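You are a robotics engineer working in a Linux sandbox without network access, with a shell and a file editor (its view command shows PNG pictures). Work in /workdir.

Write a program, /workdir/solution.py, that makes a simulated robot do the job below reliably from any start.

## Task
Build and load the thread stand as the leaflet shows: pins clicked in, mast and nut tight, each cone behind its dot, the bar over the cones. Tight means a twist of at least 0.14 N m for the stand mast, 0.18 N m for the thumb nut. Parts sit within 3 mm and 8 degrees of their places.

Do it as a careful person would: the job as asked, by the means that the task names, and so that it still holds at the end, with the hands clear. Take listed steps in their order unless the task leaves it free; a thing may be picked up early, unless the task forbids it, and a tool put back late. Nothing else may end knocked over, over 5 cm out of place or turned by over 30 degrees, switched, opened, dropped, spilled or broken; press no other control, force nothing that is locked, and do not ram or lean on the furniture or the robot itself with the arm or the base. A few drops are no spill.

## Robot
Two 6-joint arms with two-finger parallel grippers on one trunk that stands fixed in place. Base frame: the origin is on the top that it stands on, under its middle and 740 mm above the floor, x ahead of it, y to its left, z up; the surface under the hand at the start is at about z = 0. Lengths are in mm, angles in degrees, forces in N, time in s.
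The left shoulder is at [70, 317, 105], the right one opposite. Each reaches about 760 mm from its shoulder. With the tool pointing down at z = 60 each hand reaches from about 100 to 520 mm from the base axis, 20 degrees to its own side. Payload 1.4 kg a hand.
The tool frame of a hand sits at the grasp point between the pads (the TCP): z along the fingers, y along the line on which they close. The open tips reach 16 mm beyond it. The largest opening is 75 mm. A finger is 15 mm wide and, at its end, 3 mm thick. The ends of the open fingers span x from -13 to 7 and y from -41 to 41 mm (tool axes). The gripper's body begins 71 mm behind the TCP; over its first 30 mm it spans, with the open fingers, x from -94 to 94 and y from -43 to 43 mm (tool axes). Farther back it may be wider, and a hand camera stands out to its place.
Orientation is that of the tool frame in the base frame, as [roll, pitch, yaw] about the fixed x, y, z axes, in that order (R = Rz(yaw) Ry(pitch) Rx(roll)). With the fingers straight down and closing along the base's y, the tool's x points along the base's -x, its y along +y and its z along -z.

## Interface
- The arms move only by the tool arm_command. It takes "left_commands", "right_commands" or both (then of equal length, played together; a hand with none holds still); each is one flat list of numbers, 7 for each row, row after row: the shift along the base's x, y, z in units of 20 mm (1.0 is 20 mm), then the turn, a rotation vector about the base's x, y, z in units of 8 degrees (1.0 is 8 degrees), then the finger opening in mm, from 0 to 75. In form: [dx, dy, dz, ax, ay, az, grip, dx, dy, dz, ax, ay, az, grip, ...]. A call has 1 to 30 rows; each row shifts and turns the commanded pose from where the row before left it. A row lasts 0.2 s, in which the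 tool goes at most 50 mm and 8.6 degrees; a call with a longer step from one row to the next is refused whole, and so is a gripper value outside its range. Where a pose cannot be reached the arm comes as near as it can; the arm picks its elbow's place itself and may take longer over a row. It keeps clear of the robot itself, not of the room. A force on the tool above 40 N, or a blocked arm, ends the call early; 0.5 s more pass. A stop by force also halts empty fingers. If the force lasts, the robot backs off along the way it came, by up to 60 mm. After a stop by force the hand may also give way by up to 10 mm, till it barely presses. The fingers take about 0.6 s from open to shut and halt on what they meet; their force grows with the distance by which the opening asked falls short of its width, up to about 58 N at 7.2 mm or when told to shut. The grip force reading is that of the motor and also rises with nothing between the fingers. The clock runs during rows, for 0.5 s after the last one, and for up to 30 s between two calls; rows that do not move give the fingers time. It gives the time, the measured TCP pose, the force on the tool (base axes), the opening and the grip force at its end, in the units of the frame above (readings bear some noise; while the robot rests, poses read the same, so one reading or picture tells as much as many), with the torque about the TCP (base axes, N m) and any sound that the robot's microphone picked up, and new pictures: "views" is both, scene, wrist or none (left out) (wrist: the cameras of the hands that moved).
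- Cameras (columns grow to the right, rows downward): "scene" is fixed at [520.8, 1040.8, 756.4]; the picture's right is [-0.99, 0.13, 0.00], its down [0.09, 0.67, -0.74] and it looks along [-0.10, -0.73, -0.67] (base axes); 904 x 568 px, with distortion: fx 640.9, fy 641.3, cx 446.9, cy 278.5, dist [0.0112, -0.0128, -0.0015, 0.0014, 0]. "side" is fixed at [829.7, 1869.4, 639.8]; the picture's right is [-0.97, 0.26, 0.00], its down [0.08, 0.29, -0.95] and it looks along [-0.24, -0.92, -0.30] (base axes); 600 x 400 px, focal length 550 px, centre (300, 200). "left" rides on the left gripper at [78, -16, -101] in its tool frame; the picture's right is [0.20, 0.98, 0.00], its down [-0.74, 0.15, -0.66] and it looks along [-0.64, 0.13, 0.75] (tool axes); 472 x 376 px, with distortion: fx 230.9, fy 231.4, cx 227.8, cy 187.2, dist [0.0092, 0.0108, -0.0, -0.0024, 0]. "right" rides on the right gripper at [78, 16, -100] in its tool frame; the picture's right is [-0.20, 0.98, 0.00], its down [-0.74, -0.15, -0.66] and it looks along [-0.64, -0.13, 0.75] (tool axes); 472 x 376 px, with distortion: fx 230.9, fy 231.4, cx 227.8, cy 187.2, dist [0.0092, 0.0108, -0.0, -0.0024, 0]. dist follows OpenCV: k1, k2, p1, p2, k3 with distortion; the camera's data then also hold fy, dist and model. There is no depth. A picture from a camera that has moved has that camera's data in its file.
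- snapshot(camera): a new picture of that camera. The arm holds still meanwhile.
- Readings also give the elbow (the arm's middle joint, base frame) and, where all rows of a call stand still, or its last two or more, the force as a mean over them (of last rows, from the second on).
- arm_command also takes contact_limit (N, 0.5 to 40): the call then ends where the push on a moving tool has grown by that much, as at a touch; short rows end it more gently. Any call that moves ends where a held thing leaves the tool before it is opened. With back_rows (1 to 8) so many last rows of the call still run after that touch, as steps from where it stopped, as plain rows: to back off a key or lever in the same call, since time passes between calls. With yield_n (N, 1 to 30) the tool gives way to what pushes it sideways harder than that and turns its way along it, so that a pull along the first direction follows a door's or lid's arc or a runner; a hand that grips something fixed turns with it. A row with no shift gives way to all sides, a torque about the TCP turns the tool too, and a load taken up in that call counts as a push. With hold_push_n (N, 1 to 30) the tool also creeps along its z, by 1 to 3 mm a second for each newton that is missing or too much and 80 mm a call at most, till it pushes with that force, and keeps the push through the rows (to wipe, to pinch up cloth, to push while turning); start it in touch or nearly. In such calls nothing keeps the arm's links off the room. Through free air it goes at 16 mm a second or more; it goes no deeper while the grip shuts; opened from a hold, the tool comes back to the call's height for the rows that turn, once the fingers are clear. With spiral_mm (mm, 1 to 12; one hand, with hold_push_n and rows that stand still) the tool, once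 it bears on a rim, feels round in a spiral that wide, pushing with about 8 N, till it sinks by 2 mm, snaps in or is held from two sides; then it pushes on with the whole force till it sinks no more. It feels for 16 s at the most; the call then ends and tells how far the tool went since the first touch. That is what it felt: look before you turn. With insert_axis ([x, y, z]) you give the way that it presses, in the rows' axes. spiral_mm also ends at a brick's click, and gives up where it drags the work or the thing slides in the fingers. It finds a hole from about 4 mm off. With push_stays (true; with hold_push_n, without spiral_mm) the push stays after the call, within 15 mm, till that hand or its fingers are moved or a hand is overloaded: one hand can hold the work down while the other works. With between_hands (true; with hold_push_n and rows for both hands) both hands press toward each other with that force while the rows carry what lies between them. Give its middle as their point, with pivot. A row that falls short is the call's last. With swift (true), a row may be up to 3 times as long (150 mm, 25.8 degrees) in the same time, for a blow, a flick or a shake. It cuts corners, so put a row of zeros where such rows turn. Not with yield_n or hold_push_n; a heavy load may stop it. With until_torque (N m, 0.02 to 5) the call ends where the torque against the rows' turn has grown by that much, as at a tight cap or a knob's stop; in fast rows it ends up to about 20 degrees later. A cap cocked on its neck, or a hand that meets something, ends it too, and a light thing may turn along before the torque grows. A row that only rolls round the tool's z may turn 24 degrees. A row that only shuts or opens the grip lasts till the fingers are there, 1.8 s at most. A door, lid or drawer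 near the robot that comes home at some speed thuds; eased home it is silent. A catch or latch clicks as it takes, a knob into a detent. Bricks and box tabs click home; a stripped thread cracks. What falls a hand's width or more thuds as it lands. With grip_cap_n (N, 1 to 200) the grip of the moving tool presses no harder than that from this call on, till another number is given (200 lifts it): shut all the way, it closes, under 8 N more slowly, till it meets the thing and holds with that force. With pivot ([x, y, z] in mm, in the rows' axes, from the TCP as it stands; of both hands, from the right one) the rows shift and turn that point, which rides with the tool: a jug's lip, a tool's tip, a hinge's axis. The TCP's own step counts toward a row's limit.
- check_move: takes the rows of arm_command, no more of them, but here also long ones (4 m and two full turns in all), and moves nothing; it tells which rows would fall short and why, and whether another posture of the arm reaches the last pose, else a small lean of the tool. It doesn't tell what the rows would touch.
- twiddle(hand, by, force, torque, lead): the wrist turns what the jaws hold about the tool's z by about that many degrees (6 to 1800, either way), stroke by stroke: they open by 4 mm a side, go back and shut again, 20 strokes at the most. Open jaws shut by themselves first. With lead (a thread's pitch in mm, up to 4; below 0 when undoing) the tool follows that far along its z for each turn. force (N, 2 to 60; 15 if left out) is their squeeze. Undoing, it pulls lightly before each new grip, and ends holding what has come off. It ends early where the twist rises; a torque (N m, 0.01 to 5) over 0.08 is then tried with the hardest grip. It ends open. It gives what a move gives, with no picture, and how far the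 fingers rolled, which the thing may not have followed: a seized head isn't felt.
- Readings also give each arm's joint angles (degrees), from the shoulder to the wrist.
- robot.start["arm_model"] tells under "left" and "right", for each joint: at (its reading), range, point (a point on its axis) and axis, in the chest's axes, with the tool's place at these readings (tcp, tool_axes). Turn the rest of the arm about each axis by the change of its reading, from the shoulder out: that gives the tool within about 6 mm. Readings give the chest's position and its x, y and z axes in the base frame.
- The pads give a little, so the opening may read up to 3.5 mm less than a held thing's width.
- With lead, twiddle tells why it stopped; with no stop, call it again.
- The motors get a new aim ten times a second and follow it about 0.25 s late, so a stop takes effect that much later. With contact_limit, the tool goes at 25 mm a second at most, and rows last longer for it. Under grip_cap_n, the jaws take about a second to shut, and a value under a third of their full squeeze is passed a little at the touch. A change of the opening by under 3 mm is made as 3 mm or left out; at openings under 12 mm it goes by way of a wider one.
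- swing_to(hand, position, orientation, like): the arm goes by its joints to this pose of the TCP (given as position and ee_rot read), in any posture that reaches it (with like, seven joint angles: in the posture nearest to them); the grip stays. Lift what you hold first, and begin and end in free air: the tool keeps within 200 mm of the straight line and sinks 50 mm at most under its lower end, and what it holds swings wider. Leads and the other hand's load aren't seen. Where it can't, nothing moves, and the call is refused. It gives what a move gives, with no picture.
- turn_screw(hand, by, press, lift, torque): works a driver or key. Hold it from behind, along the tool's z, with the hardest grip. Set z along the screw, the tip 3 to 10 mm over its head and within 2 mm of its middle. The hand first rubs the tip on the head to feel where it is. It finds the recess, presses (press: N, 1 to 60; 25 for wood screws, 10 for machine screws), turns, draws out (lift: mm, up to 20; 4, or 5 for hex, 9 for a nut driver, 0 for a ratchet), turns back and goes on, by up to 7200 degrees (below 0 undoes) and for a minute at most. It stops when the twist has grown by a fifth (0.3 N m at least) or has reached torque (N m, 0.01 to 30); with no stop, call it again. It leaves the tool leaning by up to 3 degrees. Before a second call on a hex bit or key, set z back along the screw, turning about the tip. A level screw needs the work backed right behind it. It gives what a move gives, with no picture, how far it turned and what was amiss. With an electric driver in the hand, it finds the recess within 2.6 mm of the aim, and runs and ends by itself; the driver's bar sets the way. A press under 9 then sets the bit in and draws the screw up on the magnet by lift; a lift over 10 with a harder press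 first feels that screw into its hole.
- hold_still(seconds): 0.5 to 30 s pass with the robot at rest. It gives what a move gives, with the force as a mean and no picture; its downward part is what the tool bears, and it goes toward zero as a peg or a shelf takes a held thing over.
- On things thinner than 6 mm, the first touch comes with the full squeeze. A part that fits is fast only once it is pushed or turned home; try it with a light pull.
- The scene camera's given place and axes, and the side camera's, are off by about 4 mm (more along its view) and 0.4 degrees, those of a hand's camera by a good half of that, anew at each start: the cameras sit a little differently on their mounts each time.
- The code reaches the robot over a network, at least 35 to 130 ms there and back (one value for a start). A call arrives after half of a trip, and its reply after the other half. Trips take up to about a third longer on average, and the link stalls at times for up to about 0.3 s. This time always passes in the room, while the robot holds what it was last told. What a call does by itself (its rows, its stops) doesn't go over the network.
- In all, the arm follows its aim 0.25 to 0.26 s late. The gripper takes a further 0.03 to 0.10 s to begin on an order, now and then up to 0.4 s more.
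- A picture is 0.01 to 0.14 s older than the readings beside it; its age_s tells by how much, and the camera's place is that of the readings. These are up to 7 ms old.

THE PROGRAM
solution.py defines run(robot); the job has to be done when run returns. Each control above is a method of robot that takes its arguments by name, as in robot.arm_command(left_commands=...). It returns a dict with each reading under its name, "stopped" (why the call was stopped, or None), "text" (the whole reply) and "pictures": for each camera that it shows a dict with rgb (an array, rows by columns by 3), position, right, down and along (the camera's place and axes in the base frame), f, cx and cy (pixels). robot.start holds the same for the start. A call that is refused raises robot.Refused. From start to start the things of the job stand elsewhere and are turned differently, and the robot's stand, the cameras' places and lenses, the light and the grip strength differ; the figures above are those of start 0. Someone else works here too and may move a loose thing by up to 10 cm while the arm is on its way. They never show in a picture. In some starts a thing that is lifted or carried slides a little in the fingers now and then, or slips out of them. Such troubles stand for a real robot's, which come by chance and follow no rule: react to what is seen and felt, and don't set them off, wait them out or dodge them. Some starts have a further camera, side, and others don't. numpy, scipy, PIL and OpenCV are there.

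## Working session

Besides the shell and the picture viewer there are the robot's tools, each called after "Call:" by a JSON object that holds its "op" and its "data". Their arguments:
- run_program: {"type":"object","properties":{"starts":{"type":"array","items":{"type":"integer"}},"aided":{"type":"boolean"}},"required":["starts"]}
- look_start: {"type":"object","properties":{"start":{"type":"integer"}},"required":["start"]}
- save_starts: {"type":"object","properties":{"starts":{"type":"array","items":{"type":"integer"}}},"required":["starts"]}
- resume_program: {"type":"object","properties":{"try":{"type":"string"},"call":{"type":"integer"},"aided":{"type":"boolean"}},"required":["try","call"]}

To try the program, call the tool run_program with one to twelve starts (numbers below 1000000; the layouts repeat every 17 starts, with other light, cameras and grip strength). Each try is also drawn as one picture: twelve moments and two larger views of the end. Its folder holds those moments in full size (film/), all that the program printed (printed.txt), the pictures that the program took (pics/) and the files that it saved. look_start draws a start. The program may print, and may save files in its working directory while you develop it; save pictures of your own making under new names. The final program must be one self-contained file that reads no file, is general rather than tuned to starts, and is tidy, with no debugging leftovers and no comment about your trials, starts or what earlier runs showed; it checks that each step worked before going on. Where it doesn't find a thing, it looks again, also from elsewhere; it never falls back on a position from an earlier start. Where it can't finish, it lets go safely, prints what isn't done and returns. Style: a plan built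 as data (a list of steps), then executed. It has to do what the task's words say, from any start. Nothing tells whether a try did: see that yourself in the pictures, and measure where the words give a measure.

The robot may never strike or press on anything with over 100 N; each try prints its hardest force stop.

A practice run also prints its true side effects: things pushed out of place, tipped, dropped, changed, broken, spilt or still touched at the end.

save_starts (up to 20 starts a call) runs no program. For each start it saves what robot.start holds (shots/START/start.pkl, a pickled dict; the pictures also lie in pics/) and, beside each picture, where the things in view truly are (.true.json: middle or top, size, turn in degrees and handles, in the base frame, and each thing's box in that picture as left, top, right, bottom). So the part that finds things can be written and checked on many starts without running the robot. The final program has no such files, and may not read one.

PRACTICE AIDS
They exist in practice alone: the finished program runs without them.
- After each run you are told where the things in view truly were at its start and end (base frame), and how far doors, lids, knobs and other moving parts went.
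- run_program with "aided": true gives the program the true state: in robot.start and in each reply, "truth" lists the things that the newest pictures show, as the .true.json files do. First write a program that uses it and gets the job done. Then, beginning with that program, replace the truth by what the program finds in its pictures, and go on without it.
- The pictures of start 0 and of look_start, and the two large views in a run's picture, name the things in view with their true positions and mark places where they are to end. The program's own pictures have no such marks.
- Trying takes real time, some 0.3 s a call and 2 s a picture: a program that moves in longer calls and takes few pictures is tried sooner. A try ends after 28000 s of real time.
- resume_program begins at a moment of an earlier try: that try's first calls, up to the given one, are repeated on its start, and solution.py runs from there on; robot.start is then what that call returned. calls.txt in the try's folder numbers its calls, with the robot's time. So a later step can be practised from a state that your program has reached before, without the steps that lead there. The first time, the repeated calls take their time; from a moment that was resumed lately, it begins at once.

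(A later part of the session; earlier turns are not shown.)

```bash
cd /workdir && ls && cat dev/tr.sh dev/nt.sh && dev/tr.sh 028 | head -80
```

```text
bak
dev
pics
runs
shots
solution.py
start0
tmp
#!/bin/bash
# tr.sh RUN [n]: troubles per start
for d in $(ls -d /workdir/runs/$1_start* | sort -V); do echo "== $(basename $d) probes: $(grep ' probe ' $d/notes.txt | awk '{print substr($4,1,3)}' | uniq -c | awk '{printf "%s%s ",$2,$1}') $(grep AUDIT $d/notes.txt | cut -d' ' -f3-)"; grep -e TROUBLE -e FOUND -e SLID -e REPLY -e ANEW -e FAIL -e GIVING $d/notes.txt | grep -v "\['heard: snap'\]" | sed -e 's/approached as far as the arm can: //' -e 's/  REPLY arm_command//' | cut -c1-150 | head -${2:-8}; done
#!/bin/bash
# nt.sh RUN START a b [width] [grep -v pattern]
awk -v a=$3 -v b=$4 '{n=substr($1,2)+0} n>=a&&n<=b' /workdir/runs/$1_start$2/notes.txt | grep -v -e "${6:-XXXX}" -e 'stops so far: 1.\]$' | cut -c1-${5:-150}
== 028_start64 probes: mas1 pin4 hol4 con4 bar1 nut2 cus1  AUDIT 0.14
#479 t686 SLID blue cone 0.31 1.00 34.32 P[-1.85 0.78 -34.30][-0.29 -0.15 0.02]
== 028_start65 probes: mas1 pin6 hol4 con4 bar1 nut2 cus1  AUDIT -0.20
== 028_start66 probes:  
#17 t30  stopped in row 4 (right hand): the held thing left the tool; the commanded pose is now the measured one ['stopped in row 4 (right hand): the 
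#17 t30 TROUBLE the mast has slipped out of the fingers
#42 t64 TROUBLE the mast is nowhere to be found
#67 t98 TROUBLE the mast is nowhere to be found
#84 t119 FOUND mast 4 P[795.93 255.04 8.00][73.53 64.07 -76.00]
#85 t119 TROUBLE no arm can bring the mast to its place
#90 t127 FOUND mast 0 P[748.47 61.97 8.00][-62.86 70.94 64.98]
#91 t127 TROUBLE no arm can bring the mast to its place
== 028_start67 probes: mas1 pin4 hol4 con4 bar1 nut2 cus1  AUDIT 0.61
#529 t753 SLID nut 0.07 0.93 4.27 P[-0.00 -0.02 -4.21][-0.10 0.20 0.00]
#685 t1080 TROUBLE the cushion is not where it was
#690 t1087 FOUND cushion 0 P[708.53 268.10 0.01][0.00 -0.00 0.00]
#705 t1112 SLID cushion 0.27 0.73 1.07 P[-0.60 -0.11 -2.28][-0.02 -3.53 0.00]
#711 t1120 SLID cushion 0.41 0.82 6.76 P[0.02 -0.00 -5.70][-0.01 -0.19 0.00]
== 028_start68 probes: mas1 pin4 hol4 con4 bar1 nut1 cus1  AUDIT 0.20
#497 t751 SLID bar 0.33 0.97 0.40 P[-0.02 0.40 -3.80][-2.95 -0.11 -0.17]
#744 t1213 SLID cushion 0.42 0.59 4.37 P[0.00 0.02 -3.53][0.01 0.03 -0.00]
#749 t1218 TROUBLE the cushion does not sit right
#751 t1221 ANEW cushion 7.59 55 P[-36.60 0.19 19.73][0.04 0.01 0.00]
== 028_start69 probes: mas1 pin4 hol4 con4 bar1 nut5 cus1  AUDIT -0.42
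#28 t43 SLID mast 0.73 0.90 0.30 P[0.93 -0.69 -0.21][-0.32 -0.39 0.02]
#383 t562 SLID green cone 0.70 0.95 -0.34 P[0.90 0.56 0.23][0.29 -0.64 0.00]
== 028_start70 probes: mas1 pin4 hol4 con4 bar1 nut2 cus1  AUDIT -0.02
== 028_start71 probes: mas2 pin4 hol4 con4 bar1 nut2 cus1  AUDIT 0.40
#754 t1173 SLID cushion 0.30 0.57 5.14 P[-0.02 -0.02 -5.19][-0.05 0.00 -0.00]
== 028_start72 probes: mas1 pin4 hol4 con4 bar1 nut5 cus1  AUDIT 1.04
#336 t509 TROUBLE the holder is not where it was
#344 t521 FOUND holder 1 P[82.48 -131.04 -0.00][-0.00 0.00 0.00]
== 028_start74 probes: mas1 pin5 hol4 con4 bar4 nut4 cus1  AUDIT 0.31
== 028_start76 probes:  
#19 t35  stopped in row 6 (left hand): the held thing left the tool; the commanded pose is now the measured one ['stopped in row 6 (left hand): the he
#19 t35 TROUBLE the mast has slipped out of the fingers
#42 t68 FOUND mast 6 P[194.32 -644.01 8.00][-3.28 88.06 3.39]
#46 t77 TROUBLE the mast is not where it was
#69 t110 FOUND mast 6 P[213.50 -65.88 8.00][-3.72 88.04 3.84]
#70 t110 TROUBLE no arm can bring the mast to its place
#75 t119 FOUND mast 0 P[213.09 -64.14 8.00][-2.73 88.07 2.82]
#76 t119 TROUBLE no arm can bring the mast to its place
== 028_start85 probes: mas1 pin4 hol4 con4 bar1 nut2 cus1  AUDIT 0.04
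#18 t36 SLID mast 0.87 0.94 0.14 P[0.67 1.42 -0.13][0.52 -0.28 0.04]
#439 t643 SLID yellow cone 0.56 0.79 -0.49 P[-1.74 1.63 0.36][1.20 1.26 0.01]
#692 t1083  stopped in row 20 (left hand): the held thing left the tool; the commanded pose is now the measured one ['stopped in row 20 (left hand): t
#708 t1119  stopped in row 21 (left hand): the held thing left the tool; the commanded pose is now the measured one ['stopped in row 21 (left hand): t
#726 t1152  stopped in row 21 (left hand): the held thing left the tool; the commanded pose is now the measured one ['stopped in row 21 (left hand): t
#736 t1176  stopped in row 21 (left hand): the held thing left the tool; the commanded pose is now the measured one ['stopped in row 21 (left hand): t
#742 t1189  stopped in row 21 (left hand): the held thing left the tool; the commanded pose is now the measured one ['stopped in row 21 (left hand): t
#747 t1201  stopped in row 21 (left hand): the held thing left the tool; the commanded pose is now the measured one ['stopped in row 21 (left hand): t
```

```bash
cd /workdir && dev/nt.sh 028 66 0 95 220; echo; dev/nt.sh 028 76 0 95 220; ls runs/028_start66 runs/028_start66/film; cat dev/ov.py
```

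```text
#3 t5 look scene 
#5 t12 look left pla303/0.9 lea96/0.9 rac33/0.8 mas88/0.8 pin28/0.9 pin19/1.0 hol22/1.0 con44/1.0 con47/1.0 con40/0.8 con34/0.9 bar61/1.0 nut26/1.0
#7 t15 look right pla328/0.9 lea131/1.0 rac32/0.8 mas77/0.9 pin27/0.9 pin28/0.9 pin26/0.9 pin26/0.9 hol35/0.9 con44/1.0 con35/1.0
#7 t15 CHECKPOINT 7
#8 t15 look scene pla291/0.9 lea177/1.0 rac80/0.8 mas20/0.8 hol40/0.9 con60/0.9 con63/1.0 con59/1.0 con66/1.0 bar150/1.0 nut28/1.0 cus24/1.0
#8 t15 CARRY mast 4.24 right 25 40 30 P[440.68 -97.82 29.73][-0.00 0.01 0.01]
#11 t22 look right pla246/0.9 lea64/0.6 rac140/0.9 mas76/0.8 pin36/0.9 pin36/0.9 pin33/0.9 pin33/0.9 hol43/0.9 hol42/0.9
#11 t22   settle [2.62 0.88 2.29] 1.24
#13 t24 look right pla270/0.9 lea57/0.5 rac207/0.9 mas111/0.9 pin42/0.9 pin40/0.8 pin35/1.0 pin35/0.9 hol36/0.8 hol32/0.9
#15 t26 look right pla304/0.9 lea47/0.7 rac246/0.9 mas109/0.9 pin41/0.9 pin42/0.9 pin37/0.9 pin34/1.0 hol30/0.8
#15 t26   settle [-1.28 0.97 0.16] 0.31
#16 t28 closed mast 24.10 P[1.71 -1.06 133.95][-52.88 146.50 11.79]
#17 t30   REPLY arm_command stopped in row 4 (right hand): the held thing left the tool; the commanded pose is now the measured one ['stopped in row 4 (right hand): the held thing left the tool; the commanded pose is now
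#17 t30 TROUBLE the mast has slipped out of the fingers
#21 t38 look right pla223/0.9 lea83/1.0 rac138/0.8 pin36/0.9 pin36/0.9 pin33/0.9 pin33/0.9 hol43/0.9 hol23/0.9
#22 t38 look scene pla333/0.9 lea177/1.0 rac37/0.6 hol40/0.9 hol30/0.9 con60/1.0 con63/1.0 con59/1.0 con66/1.0 bar121/1.0 nut28/1.0 cus34/0.9 hol42/0.9
#24 t42 look left pla307/0.9 lea76/0.7 rac167/0.8 pin31/0.8 pin34/0.9 pin36/0.8 pin33/0.9 hol44/1.0 con31/0.7 con43/1.0 con34/0.8 bar22/1.0 nut26/1.0 hol41/0.9
#25 t42 look scene pla334/0.9 lea177/1.0 rac37/0.7 hol40/0.9 hol30/0.9 con60/1.0 con63/1.0 con59/1.0 con66/1.0 bar121/1.0 nut28/1.0 cus34/0.9 hol42/0.8
#27 t46 look right pla270/0.9 lea74/1.0 rac206/0.8 pin32/0.9 pin31/0.8 pin29/1.0 pin27/1.0 hol39/0.8 hol39/0.9 cus34/0.9
#28 t46 look scene pla347/0.9 lea177/1.0 rac74/0.6 pin15/1.0 hol40/0.9 con60/0.9 con63/1.0 con59/1.0 con66/1.0 bar128/1.0 nut28/1.0 cus31/0.9 hol27/0.8
#30 t50 look left pla286/0.8 lea91/0.7 rac129/0.7 pin32/0.9 pin31/0.8 pin28/0.8 hol26/1.0 con41/0.8 con44/1.0 con35/0.8 con26/0.8 bar122/0.9 nut26/1.0
#31 t50 look scene pla347/1.0 lea177/1.0 rac74/0.6 pin15/1.0 hol40/0.9 con60/0.9 con63/1.0 con59/1.0 con66/1.0 bar128/1.0 nut28/1.0 cus30/0.9 hol27/0.8
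#33 t52 look right pla261/0.9 lea73/1.0 rac202/0.7 pin31/0.9 pin31/0.8 pin29/0.9 pin27/1.0 hol40/0.8 hol39/0.9 cus35/0.9
#34 t52 look scene pla348/1.0 lea177/1.0 rac58/0.7 hol40/0.8 con60/0.9 con63/1.0 con59/1.0 con66/1.0 bar129/1.0 nut28/1.0 cus34/0.9 hol29/0.8
#36 t56 look left pla298/0.9 lea87/0.7 rac116/0.7 pin31/0.8 pin33/0.9 pin25/0.8 hol30/1.0 con37/0.5 con42/0.8 con35/0.7 con31/0.6 bar118/1.0 nut26/1.0 hol20/0.9
#37 t56 look scene pla348/0.9 lea177/1.0 rac58/0.7 hol40/0.8 con60/0.9 con63/1.0 con59/1.0 con66/1.0 bar129/1.0 nut28/1.0 cus34/0.9 hol29/0.8
#39 t60 look left pla250/0.9 lea60/0.6 rac196/0.8 pin30/0.8 pin31/0.8 pin34/0.9 pin33/0.9 hol42/0.9 con43/0.8 con42/0.9 con36/0.8 con35/0.7 bar118/0.9 nut26/1.0 cus25/1.0
#40 t60 look scene pla348/0.9 lea177/1.0 rac58/0.7 hol40/0.9 con60/0.9 con63/1.0 con59/1.0 con66/1.0 bar129/1.0 nut28/1.0 cus34/0.9 hol29/0.8
#42 t64 look right pla262/0.9 lea60/1.0 rac191/0.7 pin31/0.9 pin29/0.9 pin16/1.0 pin28/0.9 hol40/0.8 hol43/0.9 hol31/0.9 cus32/0.9
#42 t64 TROUBLE the mast is nowhere to be found
#46 t70 look right pla262/0.9 lea58/1.0 rac190/0.7 pin31/1.0 pin21/0.9 pin28/0.9 hol40/0.8 hol47/0.8 hol34/0.9 cus32/0.9
#47 t70 look scene pla347/0.9 lea177/1.0 rac72/0.7 hol40/0.9 con60/0.9 con63/1.0 con59/1.0 con66/1.0 bar134/1.0 nut28/1.0 cus34/0.9 hol42/0.8
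#49 t73 look left pla298/0.9 lea91/0.7 rac130/0.8 pin33/1.0 pin35/0.8 pin28/0.9 hol30/1.0 con42/0.9 con46/1.0 con38/0.7 con38/0.8 bar124/0.9 nut26/1.0
#50 t73 look scene pla347/0.9 lea177/1.0 rac72/0.8 hol40/0.9 con60/0.9 con63/1.0 con59/1.0 con66/1.0 bar134/1.0 nut28/1.0 cus34/0.9 hol42/0.8
#52 t77 look right pla319/0.9 lea88/1.0 rac201/0.8 pin31/0.9 pin29/1.0 pin29/0.9 pin28/1.0 hol40/0.8 hol37/0.9 cus36/1.0
#53 t77 look scene pla341/0.9 lea177/1.0 rac75/0.7 pin15/0.9 hol40/0.9 con60/0.9 con63/1.0 con59/1.0 con66/1.0 bar142/1.0 nut28/1.0 cus34/0.9 hol17/0.8
#55 t80 look right pla316/0.9 lea73/1.0 rac187/0.7 pin28/0.9 pin27/0.9 pin27/0.9 pin27/0.9 hol38/0.8 hol46/0.8 cus34/0.9
#56 t80 look scene pla341/0.9 lea177/1.0 rac79/0.6 hol40/0.9 con60/0.9 con63/1.0 con59/1.0 con66/1.0 bar150/1.0 nut28/1.0 cus34/0.9 hol42/0.9
#58 t84 look left pla282/0.8 lea49/0.7 rac126/0.8 pin31/0.9 pin33/0.9 pin28/0.9 hol45/1.0 con18/0.9 con43/0.8 con38/0.8 con36/0.7 bar120/1.0 nut26/1.0
#59 t84 look scene pla341/1.0 lea177/1.0 rac79/0.7 hol40/0.9 con60/0.9 con63/1.0 con59/1.0 con66/1.0 bar150/1.0 nut28/1.0 cus34/0.9 hol42/0.8
#61 t87 look right pla318/0.9 lea85/1.0 rac204/0.7 pin31/0.9 pin31/0.8 pin29/0.8 pin28/0.9 hol42/0.8 hol36/0.9 cus32/0.9 hol15/0.8
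#62 t87 look scene pla348/0.9 lea177/1.0 rac34/0.2 hol40/0.9 hol20/0.8 con60/1.0 con63/1.0 con59/1.0 con66/1.0 bar117/1.0 nut28/1.0 cus19/0.8 hol42/0.8
#62 t87 REVIEW rack 34 0.24 [295.65 56.04 -0.05] [295.65 56.04 -0.05]
#64 t92 look left pla303/0.8 lea87/0.7 rac155/0.8 pin32/0.9 pin33/0.9 pin33/1.0 hol30/1.0 con44/0.8 con44/1.0 con35/0.8 con31/0.8 bar126/0.9 nut26/1.0
#65 t92 look scene pla348/0.9 lea177/1.0 rac33/0.2 hol40/0.9 hol20/0.9 con60/0.9 con63/1.0 con59/1.0 con66/1.0 bar117/1.0 nut28/1.0 cus19/1.0 hol42/0.9
#65 t92 REVIEW rack 33 0.24 [295.60 55.96 -0.05] [295.60 55.96 -0.05]
#67 t98 look right pla200/0.9 lea51/1.0 rac186/0.7 pin34/0.9 pin31/1.0 pin29/0.9 pin29/1.0 hol40/0.8 hol32/0.8 cus34/1.0 hol39/0.8
#67 t98 TROUBLE the mast is nowhere to be found
#71 t104 look right pla201/0.9 lea53/1.0 rac184/0.7 pin34/0.8 pin31/1.0 pin29/1.0 pin29/0.9 hol40/0.8 hol32/0.9 cus33/0.9 hol39/0.9
#72 t104 look scene pla339/0.9 lea177/1.0 rac60/0.5 pin25/0.9 hol40/0.8 con60/0.9 con63/1.0 con59/1.0 con66/1.0 bar126/1.0 nut28/1.0 cus21/1.0
#74 t108 look right pla322/0.9 lea94/1.0 rac203/0.8 pin32/0.9 pin31/0.9 pin29/0.9 pin27/0.9 hol39/0.8 hol13/0.8 hol41/0.9 cus35/0.9
#75 t108 look scene pla347/0.9 lea177/1.0 rac67/0.6 pin17/1.0 hol40/0.9 con60/0.9 con63/1.0 con59/1.0 con66/1.0 bar127/1.0 nut28/1.0 cus25/1.0
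#77 t112 look left pla253/0.8 lea48/0.6 rac125/0.8 pin31/0.8 pin32/0.9 hol36/1.0 con43/0.9 con44/1.0 con34/0.8 con43/0.9 bar126/1.0 nut26/1.0
#78 t112 look scene pla347/0.9 lea177/1.0 rac67/0.6 pin17/1.0 hol22/0.6 con60/0.9 con63/1.0 con59/1.0 con66/1.0 bar127/1.0 nut28/1.0 cus25/1.0
#80 t116 look left pla263/0.9 lea60/0.6 rac195/0.8 pin28/0.8 pin29/1.0 pin32/0.8 pin31/0.9 hol45/1.0 con41/0.8 con44/0.9 con34/0.8 con37/0.6 bar116/0.9 nut27/0.9 cus21/1.0
#81 t116 look scene pla347/0.9 lea177/1.0 rac67/0.7 pin17/1.0 hol40/0.8 con60/0.9 con63/1.0 con59/1.0 con66/1.0 bar127/1.0 nut28/1.0 cus25/1.0
#83 t119 look right pla295/0.9 lea88/1.0 rac200/0.8 pin34/0.9 pin31/0.9 pin31/1.0 pin29/1.0 hol40/0.8 hol40/0.9 hol18/0.9
#84 t119 look scene pla348/0.9 lea177/1.0 rac75/0.6 pin19/1.0 hol40/0.8 con60/0.9 con63/1.0 con59/1.0 con66/1.0 bar127/1.0 nut28/1.0 cus32/1.0 hol22/0.7
#84 t119 FOUND mast 4 P[795.93 255.04 8.00][73.53 64.07 -76.00]
#85 t119 look scene pla360/0.9 lea177/1.0 rac77/0.6 mas26/0.5 pin19/1.0 hol40/0.8 con60/0.9 con63/1.0 con59/1.0 con66/1.0 bar127/1.0 nut28/1.0 cus32/0.9 hol22/0.8
#85 t119 TROUBLE no arm can bring the mast to its place
#89 t127 look right pla311/0.9 lea88/1.0 rac205/0.7 pin34/0.9 pin31/0.9 pin31/0.9 pin29/1.0 hol40/0.8 hol40/0.9 hol39/0.9
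#90 t127 look scene pla360/0.9 lea177/1.0 rac77/0.6 pin19/1.0 hol40/0.8 con60/0.9 con63/1.0 con59/1.0 con66/1.0 bar127/1.0 nut28/1.0 cus32/0.9 hol22/0.8
#90 t127 FOUND mast 0 P[748.47 61.97 8.00][-62.86 70.94 64.98]
#91 t127 look scene pla360/0.9 lea177/1.0 rac77/0.6 mas37/0.5 pin19/1.0 hol40/0.9 con60/0.9 con63/1.0 con59/1.0 con66/1.0 bar127/1.0 nut28/1.0 cus32/1.0 hol22/0.8
#91 t127 TROUBLE no arm can bring the mast to its place
#95 t136 look right pla311/0.9 lea88/1.0 rac205/0.8 pin34/0.9 pin31/0.8 pin31/0.9 pin29/0.9 hol40/0.8 hol40/0.9 hol39/0.9

#3 t6 look scene 
#5 t14 look left pla370/0.9 lea109/0.8 hol41/0.9 con51/1.0 con13/0.9 con40/0.9 bar130/0.9 nut30/1.0
#7 t17 look right pla330/0.9 lea122/1.0 hol20/0.8 hol31/0.9 hol35/0.9 con44/1.0 con39/1.0 con45/1.0 con26/1.0 cus28/1.0
#7 t17 CHECKPOINT 7
#8 t17 look scene pla219/0.8 lea184/1.0 rac110/0.8 pin35/0.9 pin35/0.9 pin35/0.9 hol43/0.8 hol34/0.9 hol45/0.8 con72/1.0 con74/1.0 con72/1.0 con77/1.0 bar175/0.8
#8 t17 CARRY mast 4.41 left 25 290 320 P[441.06 -1.11 29.70][-0.00 0.01 -0.08]
#11 t24 look left pla152/0.9 lea56/1.0 mas74/0.9 con51/1.0 con51/1.0 con14/1.0 con16/1.0 bar142/1.0 nut19/0.8
#11 t24   settle [-1.26 -1.44 2.82] 0.66
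#13 t27 look left pla128/0.9 lea52/1.0 rac24/0.9 mas110/0.9 con53/0.9 con28/1.0 con14/1.0 bar95/1.0 nut33/0.9
#15 t29 look left pla119/1.0 lea50/1.0 rac64/0.9 mas113/0.9 pin19/1.0 con56/0.9 con23/1.0 bar88/0.9 nut34/0.9
#15 t29   settle [-0.55 -0.37 -0.81] 0.30
#16 t31 closed mast 24.20 P[-0.30 0.83 134.06][90.75 129.52 -20.19]
#18 t32 look left mas99/0.9 pla131/1.0 lea52/1.0 rac45/0.9 con53/0.9 con53/1.0 con21/0.9 bar70/1.0 nut33/1.0
#18 t32 inhand P[-0.44 1.03 134.09][90.91 129.66 -19.55] 24.20 99/0.93
#19 t35   REPLY arm_command stopped in row 6 (left hand): the held thing left the tool; the commanded pose is now the measured one ['stopped in row 6 (left hand): the held thing left the tool; the commanded pose is now t
#19 t35 TROUBLE the mast has slipped out of the fingers
#23 t42 look left pla215/0.9 lea89/1.0 con44/1.0 con41/1.0 con52/1.0 bar124/1.0
#24 t42 look scene pla278/0.9 lea100/1.0 hol25/1.0 hol45/0.8 con72/1.0 con74/1.0 con72/1.0 con77/1.0 bar178/1.0 nut16/0.6
#26 t46 look left pla266/0.9 lea94/1.0 rac46/0.8 con52/1.0 con16/1.0 con14/1.0 bar134/1.0 nut30/0.8
#27 t46 look scene pla279/0.9 lea100/1.0 hol25/1.0 hol45/0.8 con72/1.0 con74/1.0 con72/1.0 con77/1.0 bar178/1.0 nut16/0.6
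#29 t51 look left pla257/0.9 lea78/0.9 rac118/0.9 pin36/0.9 pin36/0.8 pin24/1.0 con44/0.9 con31/1.0 bar126/1.0 nut26/0.8
#30 t51 look scene pla278/0.9 lea100/1.0 hol25/1.0 hol45/0.8 con72/1.0 con74/1.0 con72/1.0 con77/1.0 bar178/1.0 nut16/0.6
#32 t56 look left pla328/0.9 lea83/0.7 rac123/0.9 pin34/0.8 pin36/0.8 pin36/0.9 pin22/1.0 hol31/1.0 hol40/0.9 con23/1.0 con36/0.8 bar118/1.0 nut26/0.8
#33 t56 look scene pla278/0.9 lea100/1.0 hol25/1.0 hol45/0.8 con72/1.0 con74/1.0 con72/1.0 con77/1.0 bar178/1.0 nut16/0.6
#35 t60 look left pla340/0.9 lea96/0.6 hol42/0.9 con48/1.0 con26/1.0 con38/0.8 con21/1.0 bar128/1.0 nut29/0.8
#36 t60 look scene pla279/0.9 lea100/1.0 hol25/1.0 hol45/0.8 con72/1.0 con74/1.0 con72/1.0 con77/1.0 bar178/1.0 nut16/0.6
#38 t64 look left pla322/0.9 lea64/0.7 rac86/0.8 pin35/0.9 pin34/0.8 pin33/0.8 pin24/0.9 hol32/0.8 hol46/0.9 hol39/1.0 con33/0.8 con48/1.0 con19/0.8 con42/0.9 bar122/1.0 nut26/0.9 cus31/0.9
#39 t64 look scene pla278/0.9 lea100/1.0 hol25/1.0 hol45/0.8 con72/1.0 con74/1.0 con72/1.0 con77/1.0 bar178/1.0 nut16/0.6
#41 t68 look left pla303/0.9 lea87/0.9 rac166/0.8 pin34/0.8 pin36/0.8 pin36/0.8 pin24/1.0 hol33/1.0 con23/0.9 con20/1.0 bar98/0.8 nut26/0.8
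#42 t68 look scene pla278/0.9 lea100/1.0 hol25/1.0 hol45/0.8 con72/1.0 con74/1.0 con72/1.0 con77/1.0 bar178/1.0 nut16/0.6
#42 t68 FOUND mast 6 P[194.32 -644.01 8.00][-3.28 88.06 3.39]
#43 t68 look scene pla290/0.9 lea100/1.0 hol25/1.0 hol45/0.8 con72/1.0 con74/1.0 con72/1.0 con77/1.0 bar178/1.0 nut31/0.7
#43 t68 CARRY mast 4.17 right 100 0 0 P[176.64 -156.68 8.00][62.91 70.91 -65.03]
#46 t77 look right mas118/0.0 con15/1.0
#46 t77 TROUBLE the mast is not where it was
#50 t84 look right 
#51 t84 look scene pla390/0.9 lea173/1.0 rac227/0.8 pin35/0.9 pin35/1.0 pin35/0.9 pin35/0.8 hol43/0.8 hol49/0.8 hol37/0.8 hol45/0.8 con17/1.0 con45/1.0 con20/1.0 bar104/1.0 nut31/0.8 cus36/0.9
#53 t89 look right lea44/1.0 con22/1.0 con58/1.0 con45/1.0
#54 t89 look scene pla239/0.9 lea86/0.9 hol37/0.8 con72/1.0 con74/1.0 con72/1.0 con77/1.0 bar141/1.0
#56 t92 look right con29/1.0
#57 t92 look scene pla282/0.9 lea90/0.9 hol23/0.0 con35/0.9 con36/1.0 con50/1.0 bar178/1.0 nut31/0.8
#57 t92 REVIEW holder 23 0.04 [416.56 436.12 -0.00] [416.56 436.12 -0.00]
#59 t96 look right lea47/1.0 con46/1.0 con33/0.7 con41/0.9 con63/1.0
#60 t96 look scene pla253/0.9 lea138/0.9 rac43/0.8 pin32/0.9 pin14/0.9 hol42/0.8 con48/1.0 con72/1.0 con65/1.0 bar154/1.0 nut31/0.8
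#62 t102 look left lea28/1.0 con48/1.0 con54/1.0 con41/1.0 con49/1.0 bar90/0.9
#63 t102 look scene pla253/0.9 lea138/0.9 rac46/0.9 pin33/0.9 pin13/0.9 con48/1.0 con72/1.0 con68/1.0 bar154/1.0 nut31/0.8
#65 t106 look right 
#66 t106 look scene pla102/0.9 lea114/1.0 rac227/0.8 pin35/0.9 pin35/0.9 pin35/0.9 pin35/0.9 hol40/0.8 hol23/0.7 con48/1.0 con74/1.0 con51/1.0 con77/1.0 bar108/1.0
#68 t110 look left pla336/0.9 lea88/0.7 rac48/0.8 pin30/0.9 pin17/0.9 hol26/0.9 con40/1.0 con45/0.9 bar128/1.0 nut26/0.9
#69 t110 look scene pla103/1.0 lea114/1.0 rac227/0.8 pin35/0.9 pin35/1.0 pin35/0.9 pin35/0.8 hol33/0.6 hol21/0.6 hol15/0.6 con48/1.0 con74/1.0 con51/1.0 con77/1.0 bar108/1.0
#69 t110 FOUND mast 6 P[213.50 -65.88 8.00][-3.72 88.04 3.84]
#70 t110 look scene pla103/0.9 lea114/1.0 rac227/0.8 pin35/0.9 pin35/1.0 pin35/0.9 pin35/0.8 hol33/0.6 hol21/0.6 hol15/0.6 con48/1.0 con74/1.0 con51/1.0 con77/1.0 bar108/1.0
#70 t110 TROUBLE no arm can bring the mast to its place
#74 t119 look left pla334/0.9 lea87/0.7 rac49/0.8 pin30/1.0 pin18/0.9 hol29/0.9 con48/1.0 con45/1.0 bar128/1.0 nut26/0.8
#75 t119 look scene pla103/0.9 lea114/1.0 rac227/0.8 pin35/0.9 pin35/0.9 pin35/0.9 pin35/0.8 hol33/0.6 hol21/0.6 hol14/0.6 con48/1.0 con74/1.0 con51/1.0 con77/1.0 bar108/1.0
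#75 t119 FOUND mast 0 P[213.09 -64.14 8.00][-2.73 88.07 2.82]
#76 t119 look scene pla103/0.9 lea114/1.0 rac227/0.8 pin35/0.9 pin35/1.0 pin35/0.9 pin35/0.8 hol33/0.6 hol21/0.6 hol14/0.6 con48/1.0 con74/1.0 con51/1.0 con77/1.0 bar108/1.0
#76 t119 TROUBLE no arm can bring the mast to its place
#80 t128 look left pla327/0.9 lea87/0.7 rac44/0.8 pin29/0.9 pin14/1.0 hol28/0.9 con45/1.0 con45/0.8 bar128/1.0 nut26/0.9
#81 t128 look scene pla103/0.9 lea114/1.0 rac227/0.8 pin35/0.9 pin35/1.0 pin35/0.9 pin35/0.8 hol28/0.6 hol21/0.6 hol13/0.6 con48/1.0 con74/1.0 con51/1.0 con77/1.0 bar108/1.0
#81 t128 FOUND mast 0 P[232.14 -64.05 8.00][-3.27 88.06 3.38]
#82 t128 look scene pla103/0.9 lea114/1.0 rac227/0.9 pin35/0.9 pin35/1.0 pin35/0.9 pin35/0.8 hol28/0.6 hol21/0.6 hol13/0.5 con48/1.0 con74/1.0 con51/1.0 con77/1.0 bar108/1.0
#82 t128 TROUBLE no arm can bring the mast to its place
#86 t137 look left pla324/0.9 lea87/0.7 rac50/0.9 pin30/1.0 pin18/1.0 hol28/0.9 con42/1.0 con45/1.0 bar128/1.0 nut26/0.8
#87 t137 look scene pla103/0.9 lea114/1.0 rac227/0.8 pin35/0.9 pin35/0.9 pin35/1.0 pin35/0.8 hol30/0.5 hol21/0.6 hol15/0.6 con48/1.0 con74/1.0 con51/1.0 con77/1.0 bar108/1.0
#87 t137 FOUND mast 0 P[217.90 -64.34 8.00][-2.92 88.07 3.02]
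#88 t137 look scene pla103/0.9 lea114/1.0 rac227/0.8 pin35/0.9 pin35/1.0 pin35/0.9 pin35/0.8 hol30/0.6 hol21/0.6 hol15/0.6 con48/1.0 con74/1.0 con51/1.0 con77/1.0 bar108/1.0
#88 t137 TROUBLE no arm can bring the mast to its place
#92 t146 look left pla325/0.9 lea87/0.7 rac50/0.8 pin31/1.0 pin18/0.9 hol28/0.9 con41/1.0 con45/1.0 bar128/1.0 nut26/0.8
#93 t146 look scene pla103/1.0 lea114/1.0 rac227/0.8 pin35/0.9 pin35/1.0 pin35/0.9 pin35/0.8 hol30/0.6 hol21/0.6 hol15/0.6 con48/1.0 con74/1.0 con51/1.0 con77/1.0 bar108/1.0
#93 t146 FOUND mast 0 P[218.11 -64.18 8.00][-2.82 88.07 2.92]
#94 t146 look scene pla103/0.9 lea114/1.0 rac227/0.8 pin35/0.9 pin35/1.0 pin35/0.9 pin35/0.8 hol31/0.6 hol21/0.6 hol15/0.6 con48/1.0 con74/1.0 con51/1.0 con77/1.0 bar108/1.0
#94 t146 TROUBLE no arm can bring the mast to its place
runs/028_start66:
belief.pkl
calls.txt
cp7.txt
film
film.png
log.pkl
notes.txt
pics
printed.txt
solution.py

runs/028_start66/film:
00_0s.png
01_16s.png
02_33s.png
03_50s.png
04_66s.png
05_81s.png
06_93s.png
07_109s.png
08_121s.png
09_136s.png
10_147s.png
11_165s.png
"""ov.py RUN cams a b [cols scale] : pictures with the believed outlines"""
from rp import *
d=sys.argv[1];L=readlog(d);B=[]
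with open(d+'/belief.pkl','rb') as f:
    while True:
        try: B.append(pickle.load(f))
        except EOFError: break
a,b=int(sys.argv[3]),int(sys.argv[4]);cols=int(sys.argv[5]) if len(sys.argv)>5 else 3;sc=float(sys.argv[6]) if len(sys.argv)>6 else 1.2
crop=eval(sys.argv[7]) if len(sys.argv)>7 else None
ims=[]
for n,c,T,things in B:
    if c not in sys.argv[2].split(',') or not a<=n<=b: continue
    p=[e for e in L if e[3]==n][-1][2]['pictures'][c];bl=Belief();v=View(p,Frame(bl,None,T,spread()),POLE_BALLS[:1]);v.raw=p['rgb']
    G=[Thing(bl,k,None,P,spread(),col) for k,col,P in things if k!='easel']
    im=draw(v,G,sc)
    if crop: x0,y0,x1,y1=[int(x*sc) for x in crop];im=im[y0:y1,x0:x1]
    ims.append(lab(im,f'{n}{c[0]}'))
mont(ims,'/workdir/tmp/m.png',cols)
```

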